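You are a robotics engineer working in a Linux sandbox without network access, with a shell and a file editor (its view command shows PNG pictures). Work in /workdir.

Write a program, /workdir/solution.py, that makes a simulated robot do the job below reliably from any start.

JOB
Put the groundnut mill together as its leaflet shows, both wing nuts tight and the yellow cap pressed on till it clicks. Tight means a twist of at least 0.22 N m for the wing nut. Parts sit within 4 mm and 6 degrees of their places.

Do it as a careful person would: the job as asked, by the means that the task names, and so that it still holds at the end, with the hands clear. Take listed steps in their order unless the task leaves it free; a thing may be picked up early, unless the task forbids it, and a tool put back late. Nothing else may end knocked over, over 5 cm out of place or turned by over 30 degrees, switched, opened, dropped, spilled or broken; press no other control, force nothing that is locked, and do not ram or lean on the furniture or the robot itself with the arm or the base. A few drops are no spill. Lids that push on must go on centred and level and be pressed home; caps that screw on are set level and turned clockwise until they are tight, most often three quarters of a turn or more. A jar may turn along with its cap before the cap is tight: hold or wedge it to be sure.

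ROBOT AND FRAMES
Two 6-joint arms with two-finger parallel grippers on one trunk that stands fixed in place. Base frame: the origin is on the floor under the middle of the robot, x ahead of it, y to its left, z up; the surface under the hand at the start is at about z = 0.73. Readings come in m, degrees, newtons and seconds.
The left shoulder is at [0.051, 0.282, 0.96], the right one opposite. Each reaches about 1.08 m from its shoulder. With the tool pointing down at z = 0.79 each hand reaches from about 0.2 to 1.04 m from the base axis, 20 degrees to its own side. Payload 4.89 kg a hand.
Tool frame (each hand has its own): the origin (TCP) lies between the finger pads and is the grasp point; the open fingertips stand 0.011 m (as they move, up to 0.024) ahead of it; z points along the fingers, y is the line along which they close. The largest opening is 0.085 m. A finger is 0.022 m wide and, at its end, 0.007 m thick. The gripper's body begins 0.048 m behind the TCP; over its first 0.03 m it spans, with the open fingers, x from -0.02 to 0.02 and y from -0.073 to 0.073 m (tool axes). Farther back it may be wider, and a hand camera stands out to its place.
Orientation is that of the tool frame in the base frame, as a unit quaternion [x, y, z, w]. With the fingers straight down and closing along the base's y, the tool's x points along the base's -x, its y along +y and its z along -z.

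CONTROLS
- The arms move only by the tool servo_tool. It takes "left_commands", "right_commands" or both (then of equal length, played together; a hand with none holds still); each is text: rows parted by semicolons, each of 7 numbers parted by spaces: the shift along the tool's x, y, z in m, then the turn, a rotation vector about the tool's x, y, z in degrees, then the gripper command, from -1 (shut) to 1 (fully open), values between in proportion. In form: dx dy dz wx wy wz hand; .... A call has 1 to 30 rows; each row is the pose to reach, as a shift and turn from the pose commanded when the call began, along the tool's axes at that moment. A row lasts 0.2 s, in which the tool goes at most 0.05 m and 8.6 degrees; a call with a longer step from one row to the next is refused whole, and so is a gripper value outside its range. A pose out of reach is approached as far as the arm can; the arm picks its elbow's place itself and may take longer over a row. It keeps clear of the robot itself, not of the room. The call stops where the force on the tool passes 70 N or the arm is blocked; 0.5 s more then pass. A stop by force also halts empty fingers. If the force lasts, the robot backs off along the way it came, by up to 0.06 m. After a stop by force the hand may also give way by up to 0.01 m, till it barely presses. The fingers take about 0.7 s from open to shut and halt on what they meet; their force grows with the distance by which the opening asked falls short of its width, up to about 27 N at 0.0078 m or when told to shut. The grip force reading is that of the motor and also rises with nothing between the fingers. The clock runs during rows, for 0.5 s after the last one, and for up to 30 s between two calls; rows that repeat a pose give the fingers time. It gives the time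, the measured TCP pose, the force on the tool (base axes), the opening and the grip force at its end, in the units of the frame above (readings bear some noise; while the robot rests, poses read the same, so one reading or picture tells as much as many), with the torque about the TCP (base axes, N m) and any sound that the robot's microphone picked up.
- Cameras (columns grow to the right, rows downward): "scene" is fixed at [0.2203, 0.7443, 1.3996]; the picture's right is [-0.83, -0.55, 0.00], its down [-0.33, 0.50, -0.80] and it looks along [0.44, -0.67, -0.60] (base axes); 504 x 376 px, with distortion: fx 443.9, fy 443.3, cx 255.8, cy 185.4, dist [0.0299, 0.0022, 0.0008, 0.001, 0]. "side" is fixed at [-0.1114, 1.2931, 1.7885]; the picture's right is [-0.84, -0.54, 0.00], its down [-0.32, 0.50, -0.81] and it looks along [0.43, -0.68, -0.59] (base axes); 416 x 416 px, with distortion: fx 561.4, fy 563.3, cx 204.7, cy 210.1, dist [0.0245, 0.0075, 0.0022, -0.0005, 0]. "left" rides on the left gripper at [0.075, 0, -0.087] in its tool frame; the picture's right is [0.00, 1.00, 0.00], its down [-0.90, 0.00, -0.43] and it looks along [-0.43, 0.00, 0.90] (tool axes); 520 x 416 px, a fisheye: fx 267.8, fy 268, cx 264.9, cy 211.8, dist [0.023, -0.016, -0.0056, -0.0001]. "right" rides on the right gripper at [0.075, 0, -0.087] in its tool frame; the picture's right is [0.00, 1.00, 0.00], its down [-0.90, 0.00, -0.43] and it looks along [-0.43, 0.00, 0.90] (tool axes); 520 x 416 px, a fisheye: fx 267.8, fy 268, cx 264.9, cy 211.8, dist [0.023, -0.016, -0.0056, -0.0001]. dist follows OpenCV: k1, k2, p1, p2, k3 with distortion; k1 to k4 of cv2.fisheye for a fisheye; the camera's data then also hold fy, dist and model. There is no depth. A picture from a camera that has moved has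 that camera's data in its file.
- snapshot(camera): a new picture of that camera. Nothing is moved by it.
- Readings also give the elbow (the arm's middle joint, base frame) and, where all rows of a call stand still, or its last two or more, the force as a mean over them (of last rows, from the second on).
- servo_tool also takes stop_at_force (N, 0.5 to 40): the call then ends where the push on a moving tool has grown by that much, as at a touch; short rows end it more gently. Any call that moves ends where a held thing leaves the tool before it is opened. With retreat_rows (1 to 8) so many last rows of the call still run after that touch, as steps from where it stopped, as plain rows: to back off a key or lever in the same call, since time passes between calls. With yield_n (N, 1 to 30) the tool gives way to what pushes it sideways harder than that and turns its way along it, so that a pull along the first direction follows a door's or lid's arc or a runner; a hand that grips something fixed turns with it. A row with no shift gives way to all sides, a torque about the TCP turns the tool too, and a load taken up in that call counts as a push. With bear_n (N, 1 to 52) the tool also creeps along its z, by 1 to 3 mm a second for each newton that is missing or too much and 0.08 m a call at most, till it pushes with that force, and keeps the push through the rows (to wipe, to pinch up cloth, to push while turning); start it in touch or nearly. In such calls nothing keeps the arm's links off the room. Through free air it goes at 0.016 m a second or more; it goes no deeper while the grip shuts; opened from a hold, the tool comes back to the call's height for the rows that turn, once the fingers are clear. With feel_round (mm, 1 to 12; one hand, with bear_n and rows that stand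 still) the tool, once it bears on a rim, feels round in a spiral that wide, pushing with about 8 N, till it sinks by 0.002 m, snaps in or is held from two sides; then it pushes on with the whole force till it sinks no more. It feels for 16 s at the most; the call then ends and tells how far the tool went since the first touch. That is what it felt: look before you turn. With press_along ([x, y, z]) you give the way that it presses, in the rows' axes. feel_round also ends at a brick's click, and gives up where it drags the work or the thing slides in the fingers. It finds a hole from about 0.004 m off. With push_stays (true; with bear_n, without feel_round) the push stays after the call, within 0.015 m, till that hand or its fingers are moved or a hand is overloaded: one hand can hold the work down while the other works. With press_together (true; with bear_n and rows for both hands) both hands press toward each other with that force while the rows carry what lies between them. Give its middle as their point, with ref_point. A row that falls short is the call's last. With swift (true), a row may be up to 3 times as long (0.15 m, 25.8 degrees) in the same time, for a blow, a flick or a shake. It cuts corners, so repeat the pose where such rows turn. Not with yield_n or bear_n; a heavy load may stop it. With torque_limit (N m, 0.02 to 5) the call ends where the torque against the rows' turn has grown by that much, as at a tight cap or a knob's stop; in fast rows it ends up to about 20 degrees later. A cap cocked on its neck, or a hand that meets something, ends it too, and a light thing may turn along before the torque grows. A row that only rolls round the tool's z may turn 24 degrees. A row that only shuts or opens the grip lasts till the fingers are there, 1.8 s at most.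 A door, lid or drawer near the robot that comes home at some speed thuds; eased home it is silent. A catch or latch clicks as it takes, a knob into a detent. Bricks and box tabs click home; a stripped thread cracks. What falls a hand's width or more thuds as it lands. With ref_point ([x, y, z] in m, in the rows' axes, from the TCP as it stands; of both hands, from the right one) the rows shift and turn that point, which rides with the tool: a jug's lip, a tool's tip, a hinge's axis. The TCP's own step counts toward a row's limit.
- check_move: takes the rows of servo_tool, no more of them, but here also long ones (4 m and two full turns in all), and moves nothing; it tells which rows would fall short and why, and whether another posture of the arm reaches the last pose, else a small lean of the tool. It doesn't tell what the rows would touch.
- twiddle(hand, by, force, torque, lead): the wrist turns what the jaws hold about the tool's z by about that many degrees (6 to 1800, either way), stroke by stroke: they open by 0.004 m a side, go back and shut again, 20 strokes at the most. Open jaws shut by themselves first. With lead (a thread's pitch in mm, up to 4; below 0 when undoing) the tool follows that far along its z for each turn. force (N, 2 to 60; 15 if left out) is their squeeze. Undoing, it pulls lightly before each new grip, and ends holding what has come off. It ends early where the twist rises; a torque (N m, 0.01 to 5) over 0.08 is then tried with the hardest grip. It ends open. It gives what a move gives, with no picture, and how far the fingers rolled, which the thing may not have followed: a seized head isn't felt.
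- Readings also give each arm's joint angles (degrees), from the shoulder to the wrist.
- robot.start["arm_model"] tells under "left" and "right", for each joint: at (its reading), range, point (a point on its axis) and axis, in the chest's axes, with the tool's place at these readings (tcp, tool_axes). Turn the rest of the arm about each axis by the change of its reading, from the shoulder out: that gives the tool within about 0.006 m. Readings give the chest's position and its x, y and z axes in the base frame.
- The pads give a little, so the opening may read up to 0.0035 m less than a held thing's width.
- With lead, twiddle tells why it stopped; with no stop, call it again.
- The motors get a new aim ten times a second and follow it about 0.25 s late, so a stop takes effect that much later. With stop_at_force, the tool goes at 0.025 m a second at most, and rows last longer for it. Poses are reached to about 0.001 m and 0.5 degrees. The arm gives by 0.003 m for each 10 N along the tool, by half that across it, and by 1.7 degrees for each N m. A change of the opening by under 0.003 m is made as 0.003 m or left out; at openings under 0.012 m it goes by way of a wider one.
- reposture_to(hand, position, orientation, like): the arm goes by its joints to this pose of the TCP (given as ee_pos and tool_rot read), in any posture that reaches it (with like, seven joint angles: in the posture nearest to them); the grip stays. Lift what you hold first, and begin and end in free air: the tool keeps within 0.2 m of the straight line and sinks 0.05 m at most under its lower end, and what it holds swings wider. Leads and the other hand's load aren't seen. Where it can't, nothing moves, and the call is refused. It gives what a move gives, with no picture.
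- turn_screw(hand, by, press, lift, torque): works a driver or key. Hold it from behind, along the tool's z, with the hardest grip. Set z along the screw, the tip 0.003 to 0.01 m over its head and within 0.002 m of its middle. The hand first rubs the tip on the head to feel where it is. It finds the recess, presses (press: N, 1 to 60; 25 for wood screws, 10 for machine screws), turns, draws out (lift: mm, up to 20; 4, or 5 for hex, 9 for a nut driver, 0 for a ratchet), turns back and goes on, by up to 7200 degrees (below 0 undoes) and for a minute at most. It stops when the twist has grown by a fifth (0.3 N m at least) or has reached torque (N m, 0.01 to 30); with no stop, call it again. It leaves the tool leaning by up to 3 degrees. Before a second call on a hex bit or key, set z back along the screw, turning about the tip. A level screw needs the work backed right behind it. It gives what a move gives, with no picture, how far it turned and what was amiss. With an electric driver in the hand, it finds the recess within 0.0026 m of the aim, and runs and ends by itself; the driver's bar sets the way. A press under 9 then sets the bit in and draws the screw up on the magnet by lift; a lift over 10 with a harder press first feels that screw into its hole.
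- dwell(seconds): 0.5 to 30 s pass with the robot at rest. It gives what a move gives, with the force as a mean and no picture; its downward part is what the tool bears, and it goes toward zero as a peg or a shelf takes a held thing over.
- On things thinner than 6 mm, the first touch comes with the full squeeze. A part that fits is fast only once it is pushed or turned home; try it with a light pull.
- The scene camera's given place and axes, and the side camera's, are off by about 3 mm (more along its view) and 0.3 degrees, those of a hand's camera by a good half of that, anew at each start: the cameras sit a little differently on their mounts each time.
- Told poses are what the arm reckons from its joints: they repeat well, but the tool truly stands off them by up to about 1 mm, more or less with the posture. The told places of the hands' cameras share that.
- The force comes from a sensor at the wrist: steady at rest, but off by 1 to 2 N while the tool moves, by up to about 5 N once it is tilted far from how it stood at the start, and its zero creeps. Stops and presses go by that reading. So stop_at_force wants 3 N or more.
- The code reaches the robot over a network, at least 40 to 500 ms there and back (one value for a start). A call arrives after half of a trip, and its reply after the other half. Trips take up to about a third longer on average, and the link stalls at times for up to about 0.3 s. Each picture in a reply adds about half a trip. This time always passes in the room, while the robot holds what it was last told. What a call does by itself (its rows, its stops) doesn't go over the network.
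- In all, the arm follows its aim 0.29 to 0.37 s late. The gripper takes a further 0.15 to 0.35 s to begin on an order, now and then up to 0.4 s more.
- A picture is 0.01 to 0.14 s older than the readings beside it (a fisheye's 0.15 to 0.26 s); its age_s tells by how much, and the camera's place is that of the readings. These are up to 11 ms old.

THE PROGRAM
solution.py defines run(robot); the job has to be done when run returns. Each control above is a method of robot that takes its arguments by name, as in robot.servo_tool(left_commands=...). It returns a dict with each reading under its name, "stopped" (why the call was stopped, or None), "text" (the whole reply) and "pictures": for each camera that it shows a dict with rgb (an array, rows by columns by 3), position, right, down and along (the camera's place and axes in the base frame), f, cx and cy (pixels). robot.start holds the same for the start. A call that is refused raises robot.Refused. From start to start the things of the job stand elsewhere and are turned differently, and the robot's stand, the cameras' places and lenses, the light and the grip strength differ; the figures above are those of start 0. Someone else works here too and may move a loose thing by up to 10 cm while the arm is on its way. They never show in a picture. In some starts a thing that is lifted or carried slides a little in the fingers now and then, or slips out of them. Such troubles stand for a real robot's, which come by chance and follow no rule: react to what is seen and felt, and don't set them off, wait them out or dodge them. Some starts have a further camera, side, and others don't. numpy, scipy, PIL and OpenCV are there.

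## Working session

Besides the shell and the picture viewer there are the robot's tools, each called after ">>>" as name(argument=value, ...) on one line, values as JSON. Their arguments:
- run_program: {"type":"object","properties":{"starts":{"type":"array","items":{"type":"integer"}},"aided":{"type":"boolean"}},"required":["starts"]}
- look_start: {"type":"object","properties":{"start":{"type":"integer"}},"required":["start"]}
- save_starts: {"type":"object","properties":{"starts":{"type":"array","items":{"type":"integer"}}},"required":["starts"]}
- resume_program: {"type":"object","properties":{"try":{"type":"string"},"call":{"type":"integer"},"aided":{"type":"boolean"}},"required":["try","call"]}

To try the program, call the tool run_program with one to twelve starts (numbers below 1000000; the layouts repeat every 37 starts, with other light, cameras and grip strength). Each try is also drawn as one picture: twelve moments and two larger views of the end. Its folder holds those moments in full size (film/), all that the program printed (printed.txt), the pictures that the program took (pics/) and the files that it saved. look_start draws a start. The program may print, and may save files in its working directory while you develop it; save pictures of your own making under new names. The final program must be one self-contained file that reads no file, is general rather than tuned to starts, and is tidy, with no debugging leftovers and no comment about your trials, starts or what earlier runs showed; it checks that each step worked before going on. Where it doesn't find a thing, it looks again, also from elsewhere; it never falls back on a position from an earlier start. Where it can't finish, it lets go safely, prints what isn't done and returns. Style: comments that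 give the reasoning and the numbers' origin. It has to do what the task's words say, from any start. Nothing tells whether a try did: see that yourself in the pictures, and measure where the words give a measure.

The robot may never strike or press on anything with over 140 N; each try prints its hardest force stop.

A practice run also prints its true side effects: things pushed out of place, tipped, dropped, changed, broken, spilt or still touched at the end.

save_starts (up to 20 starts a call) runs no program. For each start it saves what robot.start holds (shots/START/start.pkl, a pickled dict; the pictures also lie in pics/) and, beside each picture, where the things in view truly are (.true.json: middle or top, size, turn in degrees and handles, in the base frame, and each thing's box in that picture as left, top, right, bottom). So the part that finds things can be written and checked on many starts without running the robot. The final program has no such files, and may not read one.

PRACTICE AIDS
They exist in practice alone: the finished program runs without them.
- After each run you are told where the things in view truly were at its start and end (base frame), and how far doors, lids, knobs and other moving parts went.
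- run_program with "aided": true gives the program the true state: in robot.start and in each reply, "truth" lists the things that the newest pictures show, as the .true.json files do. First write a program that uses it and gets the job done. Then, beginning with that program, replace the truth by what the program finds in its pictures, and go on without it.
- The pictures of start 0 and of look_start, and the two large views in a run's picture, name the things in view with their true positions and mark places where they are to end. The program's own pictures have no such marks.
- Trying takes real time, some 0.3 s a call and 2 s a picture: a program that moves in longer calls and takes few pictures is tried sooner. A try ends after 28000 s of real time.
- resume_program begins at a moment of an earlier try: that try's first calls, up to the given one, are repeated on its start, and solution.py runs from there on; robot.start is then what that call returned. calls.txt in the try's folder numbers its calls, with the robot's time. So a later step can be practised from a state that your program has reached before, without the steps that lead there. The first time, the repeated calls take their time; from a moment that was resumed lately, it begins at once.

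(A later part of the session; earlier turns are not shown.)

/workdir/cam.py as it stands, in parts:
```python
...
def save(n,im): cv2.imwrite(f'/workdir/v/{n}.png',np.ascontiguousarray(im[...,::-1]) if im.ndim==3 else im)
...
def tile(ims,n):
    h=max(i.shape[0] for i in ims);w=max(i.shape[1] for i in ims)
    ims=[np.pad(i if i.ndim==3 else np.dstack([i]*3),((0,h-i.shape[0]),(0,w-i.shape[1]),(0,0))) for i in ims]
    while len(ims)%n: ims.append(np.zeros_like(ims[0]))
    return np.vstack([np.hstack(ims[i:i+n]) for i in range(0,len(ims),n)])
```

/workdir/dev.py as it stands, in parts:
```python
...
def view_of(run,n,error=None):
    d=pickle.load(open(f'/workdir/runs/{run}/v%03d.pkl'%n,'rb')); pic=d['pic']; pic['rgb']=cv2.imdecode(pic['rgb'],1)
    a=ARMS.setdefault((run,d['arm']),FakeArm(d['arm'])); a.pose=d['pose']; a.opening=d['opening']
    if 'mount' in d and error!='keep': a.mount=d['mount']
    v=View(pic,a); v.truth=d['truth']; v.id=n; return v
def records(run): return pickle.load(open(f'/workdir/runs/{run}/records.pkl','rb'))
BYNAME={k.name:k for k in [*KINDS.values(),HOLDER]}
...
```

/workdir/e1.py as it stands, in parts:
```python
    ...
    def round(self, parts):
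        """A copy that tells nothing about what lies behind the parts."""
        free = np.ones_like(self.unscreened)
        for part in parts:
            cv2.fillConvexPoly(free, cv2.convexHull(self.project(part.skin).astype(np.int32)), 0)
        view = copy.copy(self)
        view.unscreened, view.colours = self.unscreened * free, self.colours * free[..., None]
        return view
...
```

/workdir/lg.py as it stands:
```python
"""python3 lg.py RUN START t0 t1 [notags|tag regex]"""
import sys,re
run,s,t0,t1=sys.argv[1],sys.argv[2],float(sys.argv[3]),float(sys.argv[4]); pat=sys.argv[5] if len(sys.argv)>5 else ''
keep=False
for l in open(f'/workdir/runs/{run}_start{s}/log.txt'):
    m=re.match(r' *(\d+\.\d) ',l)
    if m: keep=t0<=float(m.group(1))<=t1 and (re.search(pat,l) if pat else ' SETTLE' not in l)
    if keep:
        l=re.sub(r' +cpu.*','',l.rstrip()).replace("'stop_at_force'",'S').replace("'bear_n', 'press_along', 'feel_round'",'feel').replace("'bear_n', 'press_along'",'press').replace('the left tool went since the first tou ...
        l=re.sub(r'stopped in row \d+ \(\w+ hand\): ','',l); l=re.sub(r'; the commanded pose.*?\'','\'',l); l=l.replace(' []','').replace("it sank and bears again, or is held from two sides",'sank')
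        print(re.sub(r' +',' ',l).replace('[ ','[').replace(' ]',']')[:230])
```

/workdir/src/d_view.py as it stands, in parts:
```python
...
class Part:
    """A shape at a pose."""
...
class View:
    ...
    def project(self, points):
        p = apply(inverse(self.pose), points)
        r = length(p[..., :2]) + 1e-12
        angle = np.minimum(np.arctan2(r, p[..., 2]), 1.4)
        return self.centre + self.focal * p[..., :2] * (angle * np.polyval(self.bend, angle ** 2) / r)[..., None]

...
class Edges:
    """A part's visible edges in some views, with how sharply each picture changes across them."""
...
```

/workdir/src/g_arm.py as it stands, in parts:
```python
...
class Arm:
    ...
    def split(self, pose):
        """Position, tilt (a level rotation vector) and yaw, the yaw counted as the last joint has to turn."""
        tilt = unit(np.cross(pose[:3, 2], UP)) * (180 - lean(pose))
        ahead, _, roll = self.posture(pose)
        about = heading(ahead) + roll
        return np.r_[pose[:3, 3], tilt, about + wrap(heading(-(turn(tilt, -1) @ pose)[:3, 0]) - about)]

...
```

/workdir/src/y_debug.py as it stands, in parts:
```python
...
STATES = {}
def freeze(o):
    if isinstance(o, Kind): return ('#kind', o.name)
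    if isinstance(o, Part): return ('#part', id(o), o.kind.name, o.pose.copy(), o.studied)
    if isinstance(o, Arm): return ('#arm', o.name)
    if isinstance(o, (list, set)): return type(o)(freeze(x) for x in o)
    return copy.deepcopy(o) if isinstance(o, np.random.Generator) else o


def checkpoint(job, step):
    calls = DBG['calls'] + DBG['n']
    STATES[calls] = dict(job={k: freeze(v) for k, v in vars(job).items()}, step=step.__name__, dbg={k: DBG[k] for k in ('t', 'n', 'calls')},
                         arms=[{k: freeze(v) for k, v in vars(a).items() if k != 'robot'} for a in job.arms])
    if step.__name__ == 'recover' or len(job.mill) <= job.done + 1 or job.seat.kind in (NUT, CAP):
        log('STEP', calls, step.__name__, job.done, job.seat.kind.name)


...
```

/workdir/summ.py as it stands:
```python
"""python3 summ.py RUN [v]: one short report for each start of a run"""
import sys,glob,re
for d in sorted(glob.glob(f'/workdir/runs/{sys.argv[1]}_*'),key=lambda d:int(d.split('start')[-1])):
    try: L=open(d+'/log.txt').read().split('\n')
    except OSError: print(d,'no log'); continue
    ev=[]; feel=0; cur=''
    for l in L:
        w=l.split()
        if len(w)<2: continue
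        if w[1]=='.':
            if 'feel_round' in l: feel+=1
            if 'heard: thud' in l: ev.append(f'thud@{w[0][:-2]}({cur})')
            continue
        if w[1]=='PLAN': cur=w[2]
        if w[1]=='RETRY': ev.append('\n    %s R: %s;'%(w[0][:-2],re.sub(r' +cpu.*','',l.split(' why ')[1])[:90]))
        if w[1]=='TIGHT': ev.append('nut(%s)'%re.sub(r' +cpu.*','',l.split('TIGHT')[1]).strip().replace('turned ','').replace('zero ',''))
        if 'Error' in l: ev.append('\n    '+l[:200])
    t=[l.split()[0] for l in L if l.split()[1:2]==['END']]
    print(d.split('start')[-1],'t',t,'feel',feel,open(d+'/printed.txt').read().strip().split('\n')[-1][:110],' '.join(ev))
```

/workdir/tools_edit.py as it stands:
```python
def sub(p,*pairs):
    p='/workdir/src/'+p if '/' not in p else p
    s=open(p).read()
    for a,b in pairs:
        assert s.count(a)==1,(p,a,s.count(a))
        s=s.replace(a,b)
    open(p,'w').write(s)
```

>>> run_program(starts=[7,33,9,10,11,12,17,19], aided=true)

```text
start 7: the program crashed; ended at 1885 s after 813 calls; force stops 0; side effects: none; picture: runs/028_start7/film.png
truly, at the start (base frame, m): mill base middle [0.865, 0.075, 0.823], turned -90.0 degrees; paste pan middle [0.896, 0.291, 0.747], turned 37.0 degrees; spindle bush middle [0.962, 0.157, 0.748], turned -124.0 degrees; mill spindle middle [0.914, -0.145, 0.843], turned -89.0 degrees; grinding burr middle [0.643, 0.217, 0.737], turned 135.0 degrees; feed worm middle [0.729, 0.218, 0.75], turned -123.0 degrees; post spacer middle [0.705, 0.118, 0.762], turned 113.0 degrees; post spacer middle [0.968, 0.013, 0.762], turned 144.0 degrees; post spacer middle [0.924, -0.038, 0.762], turned 9.0 degrees; post spacer middle [0.726, 0.069, 0.774], turned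 -127.0 degrees; grinding plate middle [0.749, 0.072, 0.736], turned -89.0 degrees; mill hopper middle [0.749, 0.325, 0.76], turned 84.0 degrees; mill bridge middle [0.647, 0.066, 0.736], turned -98.0 degrees; mill crank middle [0.687, -0.093, 0.759], turned -99.0 degrees; wing nut middle [0.997, 0.089, 0.739], turned -8.0 degrees; wing nut middle [0.813, -0.124, 0.739], turned 141.0 degrees
truly, at the end (base frame, m): mill base middle [0.865, 0.075, 0.823], turned -90.0 degrees; paste pan middle [0.865, 0.075, 0.761], turned 22.0 degrees; spindle bush middle [0.865, 0.075, 0.767], turned -116.0 degrees; mill spindle middle [0.865, 0.075, 0.852], turned -31.0 degrees; grinding burr middle [0.865, 0.075, 0.798], turned 150.0 degrees; feed worm middle [0.865, 0.075, 0.826], turned -150.0 degrees; post spacer middle [0.865, 0.143, 0.776], turned 108.0 degrees; post spacer middle [0.865, 0.143, 0.853], turned 131.0 degrees; post spacer middle [0.864, 0.006, 0.853], turned 9.0 degrees; post spacer middle [0.865, 0.007, 0.776], turned -112.0 degrees; grinding plate middle [0.865, 0.075, 0.814], turned -90.0 degrees; mill hopper middle [0.865, 0.075, 0.841], turned 69.0 degrees; mill bridge middle [0.865, 0.075, 0.891], turned -91.0 degrees; mill crank middle [0.864, 0.032, 0.952], turned -91.0 degrees; wing nut middle [0.865, 0.143, 0.906], turned -60.0 degrees; wing nut middle [0.864, 0.007, 0.906], turned 122.0 degrees
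Trying again: the bridge slipped out of the fingers.
Trying again: the bridge slipped out of the fingers.
Trying again: the crank slipped out of the fingers.
The mill is together.
Traceback (most recent call last):
  File "solution.py", line 2048, in run
    pickle.dump(STATES, open('states.pkl', 'wb'))
    ~~~~~~~~~~~^^^^^^^^^^^^^^^^^^^^^^^^^^^^^^^^^^
_pickle.PicklingError: Can't pickle <class '<run_path>.View'>: import of module '<run_path>' failed

start 33: the program crashed; ended at 1206 s after 535 calls; force stops 0; side effects: none; picture: runs/028_start33/film.png
truly, at the start (base frame, m): mill base middle [0.878, 0.117, 0.823], turned -90.0 degrees; paste pan middle [0.907, 0.328, 0.747], turned -20.0 degrees; spindle bush middle [0.854, -0.006, 0.748], turned -8.0 degrees; mill spindle middle [0.846, -0.136, 0.843], turned -91.0 degrees; grinding burr middle [0.61, 0.265, 0.737], turned 107.0 degrees; feed worm middle [0.692, 0.189, 0.75], turned 59.0 degrees; post spacer middle [0.68, -0.038, 0.762], turned -116.0 degrees; post spacer middle [0.963, -0.121, 0.762], turned -36.0 degrees; post spacer middle [0.622, 0.019, 0.762], turned 39.0 degrees; post spacer middle [0.614, -0.199, 0.762], turned 133.0 degrees; grinding plate middle [0.717, 0.038, 0.736], turned -86.0 degrees; mill hopper middle [0.767, 0.298, 0.76], turned -90.0 degrees; mill bridge middle [0.596, 0.107, 0.736], turned -67.0 degrees; mill crank middle [0.697, -0.142, 0.759], turned -66.0 degrees; wing nut middle [0.605, -0.131, 0.739], turned -135.0 degrees; wing nut middle [0.942, -0.042, 0.739], turned 5.0 degrees
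truly, at the end (base frame, m): mill base middle [0.878, 0.117, 0.823], turned -90.0 degrees; paste pan middle [0.878, 0.117, 0.761], turned -35.0 degrees; spindle bush middle [0.878, 0.118, 0.767], turned 11.0 degrees; mill spindle middle [0.948, 0.028, 0.74], turned 60.0 degrees; grinding burr middle [0.61, 0.265, 0.737], turned 107.0 degrees; feed worm middle [0.692, 0.189, 0.75], turned 59.0 degrees; post spacer middle [0.68, -0.038, 0.762], turned -116.0 degrees; post spacer middle [0.646, -0.16, 0.762], turned -36.0 degrees; post spacer middle [0.622, 0.019, 0.762], turned 39.0 degrees; post spacer middle [0.614, -0.199, 0.762], turned 133.0 degrees; grinding plate middle [0.717, 0.038, 0.736], turned -86.0 degrees; mill hopper middle [0.767, 0.298, 0.76], turned -90.0 degrees; mill bridge middle [0.596, 0.107, 0.736], turned -67.0 degrees; mill crank middle [0.697, -0.142, 0.759], turned -66.0 degrees; wing nut middle [0.605, -0.131, 0.739], turned -135.0 degrees; wing nut middle [0.735, -0.1, 0.751], turned 53.0 degrees
Trying again: the spindle slipped out of the fingers.
Trying again: there is no way to take the spindle.
Trying again: there is no way to take the spindle.
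Trying again: the fingers came down on something at the spindle.
Trying again: the fingers came down on something at the spindle.
Trying again: the fingers did not get the spindle.
Trying again: there is no way to take the spindle.
Trying again: there is no way to take the spindle.
Not done, because there is no way to take the spindle. Still to mount: spindle, burr, worm, spacer, spacer, plate, hopper, spacer, spacer, bridge, wing nut, wing nut, crank, cap
Traceback (most recent call last):
  File "solution.py", line 2048, in run
    pickle.dump(STATES, open('states.pkl', 'wb'))
    ~~~~~~~~~~~^^^^^^^^^^^^^^^^^^^^^^^^^^^^^^^^^^
_pickle.PicklingError: Can't pickle <class '<run_path>.View'>: import of module '<run_path>' failed

start 9: the program crashed; ended at 3208 s after 1505 calls; force stops 0; side effects: none; picture: runs/028_start9/film.png
truly, at the start (base frame, m): mill base middle [0.81, 0.109, 0.823], turned -98.0 degrees; paste pan middle [0.856, 0.317, 0.747], turned -92.0 degrees; spindle bush middle [0.585, 0.167, 0.748], turned 83.0 degrees; mill spindle middle [0.825, -0.146, 0.843], turned -86.0 degrees; grinding burr middle [0.56, 0.349, 0.737], turned -53.0 degrees; feed worm middle [0.52, 0.221, 0.75], turned 36.0 degrees; post spacer middle [0.71, -0.051, 0.762], turned 121.0 degrees; post spacer middle [0.895, -0.118, 0.762], turned -33.0 degrees; post spacer middle [0.671, -0.097, 0.762], turned 59.0 degrees; post spacer middle [0.723, -0.145, 0.762], turned 14.0 degrees; grinding plate middle [0.662, 0.151, 0.736], turned -86.0 degrees; mill hopper middle [0.742, 0.309, 0.76], turned -179.0 degrees; mill bridge middle [0.524, 0.061, 0.736], turned -91.0 degrees; mill crank middle [0.591, -0.029, 0.759], turned -68.0 degrees; wing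 nut middle [0.578, -0.156, 0.739], turned 157.0 degrees; wing nut middle [0.839, -0.02, 0.739], turned 166.0 degrees
truly, at the end (base frame, m): mill base middle [0.809, 0.109, 0.823], turned -98.0 degrees; paste pan middle [0.81, 0.108, 0.761], turned -120.0 degrees; spindle bush middle [0.809, 0.109, 0.767], turned 91.0 degrees; mill spindle middle [0.809, 0.109, 0.852], turned -41.0 degrees; grinding burr middle [0.809, 0.109, 0.798], turned -101.0 degrees; feed worm middle [0.809, 0.109, 0.826], turned 19.0 degrees; post spacer middle [0.8, 0.041, 0.853], turned 135.0 degrees; post spacer middle [0.818, 0.176, 0.853], turned -23.0 degrees; post spacer middle [0.8, 0.042, 0.776], turned 49.0 degrees; post spacer middle [0.819, 0.177, 0.776], turned 24.0 degrees; grinding plate middle [0.809, 0.109, 0.814], turned -98.0 degrees; mill hopper middle [0.809, 0.11, 0.841], turned 171.0 degrees; mill bridge middle [0.526, 0.064, 0.736], turned -90.0 degrees; mill crank middle [0.661, 0.215, 0.759], turned -68.0 degrees; wing nut middle [0.578, -0.156, 0.739], turned 157.0 degrees; wing nut middle [0.839, -0.02, 0.739], turned 166.0 degrees
Trying again: the pan is not where it was.
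Trying again: the pan slipped out of the fingers.
Trying again: the burr slipped out of the fingers.
Trying again: the worm slipped out of the fingers.
Trying again: the spacer slipped out of the fingers.
Trying again: the spacer slipped out of the fingers.
Trying again: the plate slipped out of the fingers.
Trying again: the spacer slipped out of the fingers.
Trying again: there is no way to take the bridge.
Not done, because it takes too many moves. Still to mount: bridge, wing nut, wing nut, crank, cap
Traceback (most recent call last):
  File "solution.py", line 2048, in run
    pickle.dump(STATES, open('states.pkl', 'wb'))
    ~~~~~~~~~~~^^^^^^^^^^^^^^^^^^^^^^^^^^^^^^^^^^
_pickle.PicklingError: Can't pickle <class '<run_path>.View'>: import of module '<run_path>' failed

start 10: the program crashed; ended at 1799 s after 689 calls; force stops 0; side effects: none; picture: runs/028_start10/film.png
truly, at the start (base frame, m): mill base middle [0.711, 0.075, 0.823], turned 87.0 degrees; paste pan middle [0.788, 0.284, 0.747], turned -108.0 degrees; spindle bush middle [0.818, 0.012, 0.748], turned -129.0 degrees; mill spindle middle [0.734, -0.118, 0.843], turned -92.0 degrees; grinding burr middle [0.503, 0.344, 0.737], turned 47.0 degrees; feed worm middle [0.56, 0.203, 0.75], turned 18.0 degrees; post spacer middle [0.501, -0.041, 0.762], turned 118.0 degrees; post spacer middle [0.774, -0.209, 0.762], turned -130.0 degrees; post spacer middle [0.848, -0.133, 0.762], turned -36.0 degrees; post spacer middle [0.885, -0.179, 0.762], turned 124.0 degrees; grinding plate middle [0.559, 0.076, 0.736], turned -105.0 degrees; mill hopper middle [0.634, 0.317, 0.76], turned 35.0 degrees; mill bridge middle [0.467, 0.072, 0.736], turned -87.0 degrees; mill crank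 middle [0.602, -0.1, 0.759], turned 97.0 degrees; wing nut middle [0.543, -0.127, 0.739], turned 12.0 degrees; wing nut middle [0.467, -0.135, 0.739], turned -134.0 degrees
truly, at the end (base frame, m): mill base middle [0.712, 0.074, 0.823], turned 86.0 degrees; paste pan middle [0.712, 0.073, 0.761], turned -127.0 degrees; spindle bush middle [0.712, 0.074, 0.767], turned -118.0 degrees; mill spindle middle [0.712, 0.074, 0.852], turned -35.0 degrees; grinding burr middle [0.711, 0.074, 0.799], turned -36.0 degrees; feed worm middle [0.712, 0.074, 0.826], turned 26.0 degrees; post spacer middle [0.707, 0.006, 0.776], turned 155.0 degrees; post spacer middle [0.717, 0.142, 0.776], turned -96.0 degrees; post spacer middle [0.707, 0.006, 0.853], turned -25.0 degrees; post spacer middle [0.717, 0.142, 0.853], turned 138.0 degrees; grinding plate middle [0.712, 0.074, 0.814], turned -94.0 degrees; mill hopper middle [0.712, 0.075, 0.841], turned 16.0 degrees; mill bridge middle [0.712, 0.074, 0.891], turned -94.0 degrees; mill crank middle [0.716, 0.118, 0.952], turned 85.0 degrees; wing nut middle [0.707, 0.006, 0.906], turned -19.0 degrees; wing nut middle [0.717, 0.142, 0.906], turned -154.0 degrees
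Trying again: the spacer slipped out of the fingers.
Trying again: the crank slipped out of the fingers.
The mill is together.
Traceback (most recent call last):
  File "solution.py", line 2048, in run
    pickle.dump(STATES, open('states.pkl', 'wb'))
    ~~~~~~~~~~~^^^^^^^^^^^^^^^^^^^^^^^^^^^^^^^^^^
_pickle.PicklingError: Can't pickle <class '<run_path>.View'>: import of module '<run_path>' failed

start 11: the program crashed; ended at 1566 s after 695 calls; force stops 0; side effects: none; picture: runs/028_start11/film.png
truly, at the start (base frame, m): mill base middle [0.802, 0.08, 0.823], turned -89.0 degrees; paste pan middle [0.844, 0.343, 0.747], turned 105.0 degrees; spindle bush middle [0.833, 0.224, 0.748], turned -18.0 degrees; mill spindle middle [0.811, -0.139, 0.843], turned -90.0 degrees; grinding burr middle [0.531, 0.336, 0.737], turned 97.0 degrees; feed worm middle [0.756, 0.235, 0.75], turned 178.0 degrees; post spacer middle [0.827, -0.043, 0.762], turned 44.0 degrees; post spacer middle [0.632, 0.149, 0.774], turned 167.0 degrees; post spacer middle [0.591, -0.129, 0.762], turned -173.0 degrees; post spacer middle [0.611, -0.085, 0.762], turned -74.0 degrees; grinding plate middle [0.651, 0.128, 0.736], turned -102.0 degrees; mill hopper middle [0.675, 0.299, 0.76], turned -83.0 degrees; mill bridge middle [0.567, 0.051, 0.736], turned -91.0 degrees; mill crank middle [0.907, -0.052, 0.759], turned -90.0 degrees; wing nut middle [0.68, -0.072, 0.739], turned 63.0 degrees; wing nut middle [0.513, 0.036, 0.739], turned 92.0 degrees
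truly, at the end (base frame, m): mill base middle [0.802, 0.08, 0.823], turned -89.0 degrees; paste pan middle [0.802, 0.079, 0.761], turned 90.0 degrees; spindle bush middle [0.802, 0.08, 0.767], turned -24.0 degrees; mill spindle middle [0.803, 0.079, 0.852], turned -89.0 degrees; grinding burr middle [0.803, 0.08, 0.799], turned 91.0 degrees; feed worm middle [0.803, 0.08, 0.826], turned 152.0 degrees; post spacer middle [0.803, 0.012, 0.853], turned -23.0 degrees; post spacer middle [0.803, 0.012, 0.776], turned -177.0 degrees; post spacer middle [0.801, 0.148, 0.853], turned -142.0 degrees; post spacer middle [0.802, 0.148, 0.776], turned -57.0 degrees; grinding plate middle [0.803, 0.08, 0.814], turned -89.0 degrees; mill hopper middle [0.802, 0.08, 0.841], turned -99.0 degrees; mill bridge middle [0.803, 0.08, 0.891], turned -89.0 degrees; mill crank middle [0.804, 0.036, 0.952], turned -89.0 degrees; wing nut middle [0.803, 0.012, 0.906], turned 46.0 degrees; wing nut middle [0.801, 0.148, 0.906], turned 78.0 degrees
Trying again: the worm slipped out of the fingers.
Trying again: there is no way to take the crank.
The mill is together.
Traceback (most recent call last):
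  File "solution.py", line 2048, in run
    pickle.dump(STATES, open('states.pkl', 'wb'))
    ~~~~~~~~~~~^^^^^^^^^^^^^^^^^^^^^^^^^^^^^^^^^^
_pickle.PicklingError: Can't pickle <class '<run_path>.View'>: import of module '<run_path>' failed

start 12: the program crashed; ended at 2537 s after 1129 calls; force stops 0; side effects: none; picture: runs/028_start12/film.png
truly, at the start (base frame, m): mill base middle [0.729, 0.144, 0.823], turned -80.0 degrees; paste pan middle [0.818, 0.369, 0.747], turned 162.0 degrees; spindle bush middle [0.67, 0.427, 0.748], turned 109.0 degrees; mill spindle middle [0.727, -0.036, 0.843], turned -85.0 degrees; grinding burr middle [0.513, 0.349, 0.737], turned -115.0 degrees; feed worm middle [0.507, -0.031, 0.75], turned 22.0 degrees; post spacer middle [0.487, 0.158, 0.774], turned -128.0 degrees; post spacer middle [0.846, -0.06, 0.762], turned 93.0 degrees; post spacer middle [0.504, -0.149, 0.762], turned 37.0 degrees; post spacer middle [0.862, 0.195, 0.762], turned -110.0 degrees; grinding plate middle [0.584, 0.062, 0.736], turned -88.0 degrees; mill hopper middle [0.665, 0.311, 0.76], turned -169.0 degrees; mill bridge middle [0.494, 0.159, 0.736], turned -98.0 degrees; mill crank middle [0.669, -0.152, 0.759], turned 166.0 degrees; wing nut middle [0.508, -0.089, 0.739], turned 10.0 degrees; wing nut middle [0.856, -0.011, 0.739], turned 114.0 degrees
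truly, at the end (base frame, m): mill base middle [0.728, 0.144, 0.823], turned -80.0 degrees; paste pan middle [0.728, 0.144, 0.761], turned 138.0 degrees; spindle bush middle [0.728, 0.144, 0.767], turned 68.0 degrees; mill spindle middle [0.728, 0.144, 0.852], turned -79.0 degrees; grinding burr middle [0.728, 0.143, 0.798], turned -139.0 degrees; feed worm middle [0.728, 0.144, 0.826], turned 35.0 degrees; post spacer middle [0.741, 0.077, 0.776], turned 144.0 degrees; post spacer middle [0.715, 0.211, 0.776], turned 109.0 degrees; post spacer middle [0.504, -0.149, 0.762], turned 37.0 degrees; post spacer middle [0.862, 0.195, 0.762], turned -110.0 degrees; grinding plate middle [0.728, 0.144, 0.814], turned -80.0 degrees; mill hopper middle [0.729, 0.144, 0.841], turned 151.0 degrees; mill bridge middle [0.494, 0.159, 0.736], turned -98.0 degrees; mill crank middle [0.669, -0.152, 0.759], turned 166.0 degrees; wing nut middle [0.508, -0.089, 0.739], turned 10.0 degrees; wing nut middle [0.856, -0.011, 0.739], turned 114.0 degrees
Trying again: the bush slipped out of the fingers.
Trying again: there is no way to take the bush.
Trying again: there is no way to take the bush.
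Trying again: the hopper cannot be made out.
Trying again: the hopper is not where it was.
Trying again: the hopper is not where it was.
Trying again: the hopper is not where it was.
Trying again: the spindle slipped out of the fingers.
Trying again: the worm slipped out of the fingers.
Trying again: the spacer slipped out of the fingers.
Trying again: the hopper is not where it was.
Trying again: the hopper is not to be seen.
Trying again: the hopper is not in its seat.
Trying again: the hopper is not to be seen.
Trying again: the hopper is not to be seen.
Trying again: the hopper is not to be seen.
^^^^^^^^^^^^^^^^^^^^^^^^^^^^^^^^^^^^^^^^^^^^^^^^
  File "solution.py", line 1967, in note
    msg += ' moved %s rot %s' % ((d * 1000).round(1), (Rotation.from_matrix(R).as_rotvec(degrees=True) @ (k['arm'].pose[:3, :3] if 'arm' in k else np.eye(3))).round(1))
                                                       ~~~~~~~~~~~~~~~~~~~~^^^
  File "scipy/spatial/transform/_rotation.pyx", line 1143, in scipy.spatial.transform._rotation.Rotation.from_matrix
ValueError: Non-positive determinant (left-handed or null coordinate frame) in rotation matrix 0: [[ 0. -0.  0.]
 [-0.  0.  0.]
 [ 0.  0.  1.]].

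Traceback (most recent call last):
  File "solution.py", line 2048, in run
    pickle.dump(STATES, open('states.pkl', 'wb'))
    ~~~~~~~~~~~^^^^^^^^^^^^^^^^^^^^^^^^^^^^^^^^^^
_pickle.PicklingError: Can't pickle <class '<run_path>.View'>: import of module '<run_path>' failed

start 17: the program crashed; ended at 1759 s after 741 calls; force stops 0; side effects: none; picture: runs/028_start17/film.png
truly, at the start (base frame, m): mill base middle [0.765, 0.225, 0.823], turned -90.0 degrees; paste pan middle [0.861, 0.453, 0.747], turned -112.0 degrees; spindle bush middle [0.891, 0.29, 0.748], turned 180.0 degrees; mill spindle middle [0.764, 0.021, 0.843], turned -98.0 degrees; grinding burr middle [0.552, 0.481, 0.737], turned 33.0 degrees; feed worm middle [0.637, 0.465, 0.75], turned -43.0 degrees; post spacer middle [0.638, 0.247, 0.774], turned 14.0 degrees; post spacer middle [0.594, 0.146, 0.762], turned -165.0 degrees; post spacer middle [0.551, 0.002, 0.762], turned 102.0 degrees; post spacer middle [0.885, 0.202, 0.762], turned -130.0 degrees; grinding plate middle [0.647, 0.222, 0.736], turned -96.0 degrees; mill hopper middle [0.727, 0.397, 0.76], turned -1.0 degrees; mill bridge middle [0.523, 0.128, 0.736], turned -70.0 degrees; mill crank middle [0.612, 0.059, 0.759], turned -71.0 degrees; wing nut middle [0.861, 0.153, 0.739], turned 31.0 degrees; wing nut middle [0.501, -0.012, 0.739], turned 129.0 degrees
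truly, at the end (base frame, m): mill base middle [0.765, 0.225, 0.823], turned -90.0 degrees; paste pan middle [0.765, 0.224, 0.761], turned -141.0 degrees; spindle bush middle [0.765, 0.225, 0.767], turned -178.0 degrees; mill spindle middle [0.765, 0.225, 0.852], turned -30.0 degrees; grinding burr middle [0.765, 0.225, 0.799], turned 31.0 degrees; feed worm middle [0.765, 0.225, 0.826], turned -31.0 degrees; post spacer middle [0.765, 0.157, 0.776], turned 11.0 degrees; post spacer middle [0.765, 0.293, 0.776], turned -150.0 degrees; post spacer middle [0.766, 0.293, 0.853], turned 132.0 degrees; post spacer middle [0.765, 0.156, 0.853], turned -146.0 degrees; grinding plate middle [0.765, 0.225, 0.814], turned -90.0 degrees; mill hopper middle [0.765, 0.224, 0.841], turned -14.0 degrees; mill bridge middle [0.765, 0.224, 0.891], turned -91.0 degrees; mill crank middle [0.765, 0.181, 0.952], turned -90.0 degrees; wing nut middle [0.765, 0.293, 0.906], turned 17.0 degrees; wing nut middle [0.765, 0.157, 0.906], turned 123.0 degrees
Trying again: the pan is not where it was.
Trying again: the bridge slipped out of the fingers.
Trying again: the crank slipped out of the fingers.
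The mill is together.
Traceback (most recent call last):
  File "solution.py", line 2048, in run
    pickle.dump(STATES, open('states.pkl', 'wb'))
    ~~~~~~~~~~~^^^^^^^^^^^^^^^^^^^^^^^^^^^^^^^^^^
_pickle.PicklingError: Can't pickle <class '<run_path>.View'>: import of module '<run_path>' failed

start 19: the program crashed; ended at 1206 s after 488 calls; force stops 0; side effects: none; picture: runs/028_start19/film.png
truly, at the start (base frame, m): mill base middle [0.758, 0.133, 0.823], turned -97.0 degrees; paste pan middle [0.825, 0.319, 0.747], turned -12.0 degrees; spindle bush middle [0.877, 0.053, 0.748], turned -151.0 degrees; mill spindle middle [0.806, -0.144, 0.843], turned -86.0 degrees; grinding burr middle [0.554, 0.326, 0.737], turned -9.0 degrees; feed worm middle [0.813, -0.016, 0.75], turned -35.0 degrees; post spacer middle [0.518, 0.027, 0.762], turned -74.0 degrees; post spacer middle [0.902, -0.188, 0.762], turned 151.0 degrees; post spacer middle [0.725, -0.158, 0.762], turned 90.0 degrees; post spacer middle [0.653, -0.216, 0.762], turned 27.0 degrees; grinding plate middle [0.625, 0.082, 0.736], turned -94.0 degrees; mill hopper middle [0.656, 0.302, 0.76], turned -79.0 degrees; mill bridge middle [0.533, 0.137, 0.736], turned 86.0 degrees; mill crank middle [0.663, -0.076, 0.759], turned -67.0 degrees; wing nut middle [0.551, -0.058, 0.739], turned 5.0 degrees; wing nut middle [0.571, -0.113, 0.739], turned 171.0 degrees
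truly, at the end (base frame, m): mill base middle [0.758, 0.133, 0.823], turned -97.0 degrees; paste pan middle [0.759, 0.133, 0.761], turned -20.0 degrees; spindle bush middle [0.758, 0.133, 0.767], turned -141.0 degrees; mill spindle middle [0.862, 0.023, 0.74], turned -70.0 degrees; grinding burr middle [0.554, 0.326, 0.737], turned -9.0 degrees; feed worm middle [0.826, 0.274, 0.75], turned -38.0 degrees; post spacer middle [0.518, 0.027, 0.762], turned -74.0 degrees; post spacer middle [0.902, -0.188, 0.762], turned 151.0 degrees; post spacer middle [0.725, -0.158, 0.762], turned 90.0 degrees; post spacer middle [0.653, -0.216, 0.762], turned 27.0 degrees; grinding plate middle [0.625, 0.082, 0.736], turned -94.0 degrees; mill hopper middle [0.656, 0.302, 0.76], turned -79.0 degrees; mill bridge middle [0.533, 0.137, 0.736], turned 86.0 degrees; mill crank middle [0.663, -0.076, 0.759], turned -67.0 degrees; wing nut middle [0.551, -0.058, 0.739], turned 5.0 degrees; wing nut middle [0.571, -0.113, 0.739], turned 171.0 degrees
Trying again: the spindle slipped out of the fingers.
Trying again: there is no way to take the spindle.
Trying again: there is no way to take the spindle.
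Trying again: there is no way to take the spindle.
Trying again: there is no way to take the spindle.
Trying again: there is no way to take the spindle.
Trying again: there is no way to take the spindle.
Trying again: there is no way to take the spindle.
Not done, because there is no way to take the spindle. Still to mount: spindle, burr, worm, spacer, spacer, plate, hopper, spacer, spacer, bridge, wing nut, wing nut, crank, cap
Traceback (most recent call last):
  File "solution.py", line 2048, in run
    pickle.dump(STATES, open('states.pkl', 'wb'))
    ~~~~~~~~~~~^^^^^^^^^^^^^^^^^^^^^^^^^^^^^^^^^^
_pickle.PicklingError: Can't pickle <class '<run_path>.View'>: import of module '<run_path>' failed
```

```bash
cd /workdir; python3 summ.py 028 | cut -c1-200; grep -h INJECT runs/028_*/log.txt | tr -s ' ' | tr '\n' ';'
```

```text
7 t [] feel 10 _pickle.PicklingError: Can't pickle <class '<run_path>.View'>: import of module '<run_path>' failed 
    912 R: the bridge slipped out of the fingers; 
    1023 R: the bridge slipped out of the fingers; nut(2161.1445 -0.4291) nut(2166.7495 -0.3502) 
    1678 R: the crank slipped out of the fingers;
9 t [] feel 3 _pickle.PicklingError: Can't pickle <class '<run_path>.View'>: import of module '<run_path>' failed 
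    187 R: the pan is not where it was; 
    312 R: the pan slipped out of the fingers; 
    556 R: the burr slipped out of the fingers; 
    744 R: the worm slipped out of the fingers; 
    922 R: the spacer slipped out of the fingers; 
    1102 R: the spacer slipped out of the fingers; 
    1280 R: the plate slipped out of the fingers; 
    1539 R: the spacer slipped out of the fingers; 
    1769 R: there is no way to take the bridge;
10 t [] feel 4 _pickle.PicklingError: Can't pickle <class '<run_path>.View'>: import of module '<run_path>' failed 
    499 R: the spacer slipped out of the fingers; nut(2161.401 -0.3601) nut(2154.8841 -0.3987) 
    1571 R: the crank slipped out of the fingers;
11 t [] feel 6 _pickle.PicklingError: Can't pickle <class '<run_path>.View'>: import of module '<run_path>' failed 
    323 R: the worm slipped out of the fingers; nut(2162.3147 -0.3603) nut(2165.2151 -0.38) 
    1356 R: there is no way to take the crank;
12 t [] feel 1 _pickle.PicklingError: Can't pickle <class '<run_path>.View'>: import of module '<run_path>' failed 
    138 R: the bush slipped out of the fingers; 
    248 R: there is no way to take the bush; 
    360 R: there is no way to take the bush; 
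    616 R: the hopper cannot be made out; 
    725 R: the hopper is not where it was; 
    837 R: the hopper is not where it was; 
    948 R: the hopper is not where it was; 
    1127 R: the spindle slipped out of the fingers; 
    1376 R: the worm slipped out of the fingers; 
    1560 R: the spacer slipped out of the fingers; 
    1856 R: the hopper is not where it was; 
    1934 R: the hopper is not to be seen; 
    2132 R: the hopper is not in its seat; 
    2207 R: the hopper is not to be seen; 
    2305 R: the hopper is not to be seen; 
    2402 R: the hopper is not to be seen; 
    ValueError: Non-positive determinant (left-handed or null coordinate frame) in rotation matrix 0: [[ 0. -0.  0.]
17 t [] feel 6 _pickle.PicklingError: Can't pickle <class '<run_path>.View'>: import of module '<run_path>' failed 
    172 R: the pan is not where it was; 
    886 R: the bridge slipped out of the fingers; nut(2165.6708 -0.3601) nut(2158.7938 -0.3605) 
    1540 R: the crank slipped out of the fingers;
19 t [] feel 1 _pickle.PicklingError: Can't pickle <class '<run_path>.View'>: import of module '<run_path>' failed 
    258 R: the spindle slipped out of the fingers; 
    428 R: there is no way to take the spindle; 
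    554 R: there is no way to take the spindle; 
    682 R: there is no way to take the spindle; 
    808 R: there is no way to take the spindle; 
    935 R: there is no way to take the spindle; 
    1065 R: there is no way to take the spindle; 
    1191 R: there is no way to take the spindle;
33 t [] feel 1 _pickle.PicklingError: Can't pickle <class '<run_path>.View'>: import of module '<run_path>' failed 
    254 R: the spindle slipped out of the fingers; 
    439 R: there is no way to take the spindle; 
    536 R: there is no way to take the spindle; 
    686 R: the fingers came down on something at the spindle; 
    822 R: the fingers came down on something at the spindle; 
    978 R: the fingers did not get the spindle; 
    1080 R: there is no way to take the spindle; 
    1194 R: there is no way to take the spindle;
 499.1 INJECT spacer foot 0.048;1571.7 INJECT crank foot 0.012; 323.1 INJECT worm foot 0.035; 138.4 INJECT bush foot 0.072;1127.1 INJECT spindle foot 0.056;1560.8 INJECT spacer foot 0.053; 886.3 INJECT bridge foot 0.029;1540.6 INJECT crank foot 0.012; 258.8 INJECT spindle foot 0.086; 254.8 INJECT spindle foot 0.057;1678.2 INJECT crank foot 0.013; 312.6 INJECT pan foot 0.069; 556.1 INJECT burr foot 0.013; 744.3 INJECT worm foot 0.032; 922.2 INJECT spacer foot 0.024;1102.6 INJECT spacer foot 0.043;1280.3 INJECT plate foot 0.102;1539.5 INJECT spacer foot 0.024;
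```

```bash
cd /workdir; python3 lg.py 028 19 200 800 'PLAN|RETRY|TOPPLED|REFIT|INJECT|FOUND' | grep -v -E '^ (base|bush|pan|burr|worm|spacer|plate|hopper|bridge|holder|cap|crank|wing|hemmed)' | cut -c1-170; echo; python3 lg.py 028 33 200 1300 'PLAN|RETRY|TOPPLED|REFIT|INJECT|FOUND' | grep -v -E '^ (base|bush|pan|burr|worm|spacer|plate|hopper|bridge|holder|cap|crank|wing|hemmed)' | cut -c1-170
```

```text
 235.5 REFIT bush [0.7577 0.1333 0.7667] sup 0.50 moved [-0.2 -0.4 0.] rot [0. 0. 0.] ERR [-0.3 0.3 -0.3] tilt 0/0.0 [29, 30]
 235.5 PLAN spindle [0.8051 -0.1424 0.8424] left cost 1.0/2.0 tilt 15->15 roll -6->4 rise 0.000 goal [0.7577 0.1333 0.751]
 244.5 REFIT spindle [0.8055 -0.1433 0.8424] sup 0.41 moved [0.4 -0.9 0.] rot [0. 0. -20.1] ERR [-0.5 0.7 -0.6] yaw 1.5 tilt 0/0.0 [31]
 258.8 INJECT spindle foot 0.086
 258.8 RETRY why the spindle slipped out of the fingers
 345.8 FOUND
 spindle [0.859 0.0218 0.7398] lean 93 ERR [-3. -1.2 -0.2] yaw 28.4 tilt 93/92.9
 384.5 TOPPLED spindle [0.8606 0.0227 0.7384] sup 0.64 moved [1.6 0.9 -1.4] rot [0. -0. -0.] ERR [-1.4 -0.3 -1.6] yaw 28.4 tilt 93/92.8 [52, 53]
 384.5 PLAN worm [0.7955 0.0276 0.7492] left cost 0.3/0.8 tilt 0->0 roll -61->-79 rise 0.000 goal [0.825 0.275 0.729]
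 392.3 REFIT worm [0.7968 0.0274 0.7492] sup 0.67 moved [1.3 -0.2 0.] rot [0. 0. -34.1] ERR [-0.2 0.4 -0.8] yaw 0.1 tilt 0/0.0 [54]
 392.3 PLAN worm [0.7968 0.0274 0.7492] left cost 0.1/0.6 tilt 0->0 roll 115->97 rise 0.000 goal [0.825 0.275 0.729]
 405.9 REFIT worm [0.7974 0.0282 0.7492] sup 0.66 moved [0.6 0.8 0.] rot [0. 0. -0.3] ERR [0.4 1.2 -0.8] yaw -0.2 tilt 0/0.0 [55]
 428.9 RETRY why there is no way to take the spindle
 514.8 FOUND
 spindle [0.859 0.0219 0.7409] lean 93 ERR [-3. -1.1 0.9] yaw 28.5 tilt 93/92.5
 554.1 TOPPLED spindle [0.8609 0.0228 0.7384] sup 0.63 moved [1.9 0.9 -2.6] rot [-0.1 0.3 -0.2] ERR [-1.1 -0.2 -1.6] yaw 28.3 tilt 93/92.9 [76, 77]
 554.1 RETRY why there is no way to take the spindle
 641.9 FOUND
 spindle [0.8592 0.0218 0.7407] lean 93 ERR [-2.8 -1.2 0.7] yaw 28.4 tilt 93/92.6
 682.4 TOPPLED spindle [0.8608 0.0226 0.7383] sup 0.62 moved [1.6 0.8 -2.4] rot [-0.1 0.4 -0.] ERR [-1.2 -0.4 -1.7] yaw 28.4 tilt 93/93.0 [98, 99]
 682.4 RETRY why there is no way to take the spindle
 770.1 FOUND
 spindle [0.8594 0.0218 0.7397] lean 93 ERR [-2.6 -1.2 -0.3] yaw 28.4 tilt 93/92.8

 231.8 REFIT bush [0.878 0.1175 0.7667] sup 0.45 moved [-0.3 -0.4 0.] rot [0. 0. 0.] ERR [0. -0.5 -0.3] tilt 0/0.0 [29, 30]
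 231.8 PLAN spindle [0.8449 -0.1357 0.8424] left cost 2.0/4.0 tilt 30->30 roll -6->11 rise 0.000 goal [0.878 0.1175 0.751]
 238.4 REFIT spindle [0.8463 -0.1355 0.8424] sup 0.28 moved [1.5 0.2 0.] rot [0. 0. -23.1] ERR [0.3 0.5 -0.6] yaw 4.4 tilt 0/0.0 [31]
 238.4 PLAN spindle [0.8463 -0.1355 0.8424] left cost 2.0/4.0 tilt 30->30 roll 31->11 rise 0.000 goal [0.878 0.1175 0.751]
 241.8 REFIT spindle [0.8463 -0.1356 0.8424] sup 0.45 moved [-0.1 -0.1 0.] rot [0. 0. -2.1] ERR [0.3 0.4 -0.6] yaw 2.3 tilt 0/0.0 [32]
 254.8 INJECT spindle foot 0.057
 254.8 RETRY why the spindle slipped out of the fingers
 332.1 FOUND
 spindle [0.9349 0.0104 0.7437] lean 90 ERR [-10.1 -19.6 3.7] yaw 11.6 tilt 92/90.0
 367.7 TOPPLED spindle [0.9314 0.0117 0.7343] sup 0.30 moved [-3.4 1.3 -9.4] rot [0.5 -0.3 -1.3] ERR [-13.6 -18.3 -5.7] yaw -26.5 tilt 92/90.5 [53, 54]
 367.7 PLAN wing nut [0.9599 -0.0502 0.7387] right cost 5.3/8.0 tilt 15->15 roll 17->17 rise 0.000 goal [0.735 -0.1 0.73]
 391.8 REFIT wing nut [0.9605 -0.0494 0.7387] sup 0.44 moved [0.6 0.8 0.] rot [0. 0. 0.5] ERR [-0.5 -0.4 -0.3] yaw -0.3 tilt 0/0.0 [55]
 410.6 PLAN spacer [0.9638 -0.1224 0.7619] right cost 1.3/3.8 tilt 15->15 roll 5->3 rise 0.000 goal [0.645 -0.16 0.73]
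 416.9 REFIT spacer [0.9626 -0.1214 0.7619] sup 0.70 moved [-1.2 1. 0.] rot [0. 0. 0.] ERR [-0.4 -0.4 -0.1] tilt 0/0.0 [56]
 439.2 RETRY why there is no way to take the spindle
 512.6 FOUND
 spindle [0.9368 0.013 0.7426] lean 92 ERR [-8.2 -17. 2.6] yaw -21.7 tilt 92/92.1
 536.5 TOPPLED spindle [0.9348 0.0161 0.7324] sup 0.32 moved [-2. 3.1 -10.3] rot [-1. 0.6 -2.8] ERR [-10.2 -13.9 -7.6] yaw -23.7 tilt 92/91.0 [77, 78]
 536.5 RETRY why there is no way to take the spindle
 613.0 FOUND
 spindle [0.9349 0.0163 0.737] lean 93 ERR [-10.1 -13.7 -3.] yaw -23.4 tilt 92/93.0
 649.0 TOPPLED spindle [0.9354 0.0168 0.7322] sup 0.32 moved [0.5 0.5 -4.8] rot [-2.2 1.4 -0.9] ERR [-9.6 -13.2 -7.8] yaw -25.9 tilt 92/90.4 [99, 100]
 649.0 PLAN spindle [0.9354 0.0168 0.7423] right cost 5.8/11.0 tilt 30->60 roll 41->130 rise 0.000 goal [0.8774 0.1158 0.751]
 674.2 REFIT bush [0.8784 0.1171 0.7667] sup 0.58 moved [0.2 0.1 0.] rot [0. 0. 0.] ERR [0.4 -0.9 -0.3] tilt 0/0.0 [101, 102]
 674.2 PLAN spindle [0.9354 0.0168 0.7423] right cost 5.9/10.3 tilt 30->60 roll -139->3 rise 0.000 goal [0.8784 0.1171 0.751]
 681.8 REFIT spindle [0.9361 0.0176 0.7423] sup 0.49 moved [0.7 0.8 0.] rot [-10.8 -16.8 -0.6] ERR [-8.9 -12.4 2.3] yaw 6.3 tilt 92/90.4 [103]
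 686.1 RETRY why the fingers came down on something at the spindle
 760.8 FOUND
 spindle [0.9344 0.0182 0.7387] lean 91 ERR [-10.6 -11.8 -1.3] yaw -23.7 tilt 92/91.3
 785.1 TOPPLED spindle [0.9375 0.0184 0.7276] sup 0.34 moved [3.2 0.1 -11.1] rot [-1.1 0.7 -1.3] ERR [-7.5 -11.6 -12.4] yaw 26.0 tilt 92/90.1 [124, 125]
 785.1 PLAN spindle [0.9375 0.0184 0.7427] right cost 4.6/8.4 tilt 38->52 roll -141->3 rise 0.000 goal [0.8781 0.1161 0.751]
 810.3 REFIT bush [0.8785 0.1169 0.7667] sup 0.60 moved [0. -0. 0.] rot [0. 0. 0.] ERR [0.5 -1.1 -0.3] tilt 0/0.0 [126, 127]
 810.3 PLAN spindle [0.9375 0.0184 0.7427] right cost 3.2/7.5 tilt 30->60 roll -139->3 rise 0.000 goal [0.8785 0.1169 0.751]
 817.8 REFIT spindle [0.9363 0.018 0.7427] sup 0.50 moved [-1.3 -0.3 0.] rot [-10.8 -16.8 -0.2] ERR [-8.7 -12. 2.7] yaw 5.3 tilt 92/90.1 [128]
 822.1 RETRY why the fingers came down on something at the spindle
 897.2 FOUND
 spindle [0.9376 0.0143 0.742] lean 92 ERR [-7.4 -15.7 2.] yaw -22.4 tilt 92/92.0
 922.1 TOPPLED spindle [0.935 0.0161 0.7306] sup 0.32 moved [-2.6 1.8 -11.4] rot [-10.5 6.9 -5.4] ERR [-10. -13.9 -9.4] yaw -28.2 tilt 92/79.5 [149, 150]
 922.1 PLAN spindle [0.935 0.0161 0.7546] right cost 3.7/8.4 tilt 30->49 roll -144->4 rise 0.000 goal [0.878 0.1152 0.751]
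 947.1 REFIT bush [0.8776 0.1177 0.7667] sup 0.60 moved [-0.7 0.7 0.] rot [0. 0. 0.] ERR [-0.4 -0.3 -0.3] tilt 0/0.0 [151, 152]
 947.1 PLAN spindle [0.935 0.0161 0.7546] right cost 5.2/9.5 tilt 38->41 roll -145->4 rise 0.010 goal [0.8776 0.1177 0.751]
 954.9 REFIT spindle [0.9329 0.0133 0.7546] sup 0.47 moved [-2.2 -2.9 0.] rot [-11.1 -16.2 6.2] ERR [-12.1 -16.7 14.6] yaw -21.9 tilt 92/79.5 [153]
 954.9 PLAN spindle [0.9329 0.0133 0.7546] right cost 4.4/7.4 tilt 45->34 roll 36->165 rise 0.000 goal [0.8776 0.1177 0.751]
 968.2 REFIT spindle [0.9324 0.0137 0.7546] sup 0.24 moved [-0.4 0.5 0.] rot [-10.7 -16.5 4.] ERR [-12.6 -16.3 14.6] yaw -7.2 tilt 92/79.5 [154]
 978.6 RETRY why the fingers did not get the spindle
1054.1 FOUND
 spindle [0.9528 0.0273 0.7311] lean 92 ERR [4.8 -0.7 -8.9] yaw -0.4 tilt 93/92.3
1080.0 TOPPLED spindle [0.9506 0.0269 0.7313] sup 0.49 moved [-2.2 -0.3 0.2] rot [0.1 -0.1 -0.1] ERR [2.6 -1.1 -8.7] yaw -0.5 tilt 93/92.2 [175, 176]
1080.0 RETRY why there is no way to take the spindle
1156.3 FOUND
 spindle [0.9478 0.027 0.7391] lean 92 ERR [-0.2 -1. -0.9] yaw -0.2 tilt 93/92.1
1194.0 TOPPLED spindle [0.9509 0.0271 0.7314] sup 0.51 moved [3.1 0.1 -7.7] rot [-0. 0. -0.4] ERR [2.9 -0.9 -8.6] yaw -0.7 tilt 93/92.2 [197, 198]
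1194.0 RETRY why there is no way to take the spindle
```

```bash
cd /workdir; python3 - <<'E'
from tools_edit import sub
sub('y_debug.py',("    STATES[calls] = dict(job={k: freeze(v) for k, v in vars(job).items()}","    STATES[calls] = dict(job={k: freeze(v) if k != 'first_look' else ([], []) for k, v in vars(job).items()}"))
E
cat > t_a.py <<'E'
from dev import *
import sys
def show(run,ids,name='a',parts=None,n=3):
    ims=[]
    for i in ids:
        v=view_of(run,i); im=np.ascontiguousarray(v.rgb.clip(0,255).astype(np.uint8))
        for p in (parts or {}).get(i,[]):
            e=Edges(p,[v])
            for u in v.project(e.points)[::2]: cv2.circle(im,tuple(np.round(u).astype(int)),0,(0,255,0),-1)
        ims.append(im[::-1,::-1])
    return ims
def last_parts(run,ids):
    out={}
    for r in records(run):
        if r['part'] and r['tag'] in('toppled','refit','load','seated'):
            for i in r['views']: out[i]=[Part(BYNAME[r['part'][0]],r['part'][1])]
    return out
if __name__=='__main__':
    ims=[]
    for a in sys.argv[1:]:
        run,ids=a.split(':'); ids=list(map(int,ids.split(',')))
        ims+=show(run,ids,parts=last_parts(run,ids))
    save('a',tile(ims,3))
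E
python3 t_a.py 028_start19:52,53 028_start33:53,54,103,175
```

```text
(no output)
```

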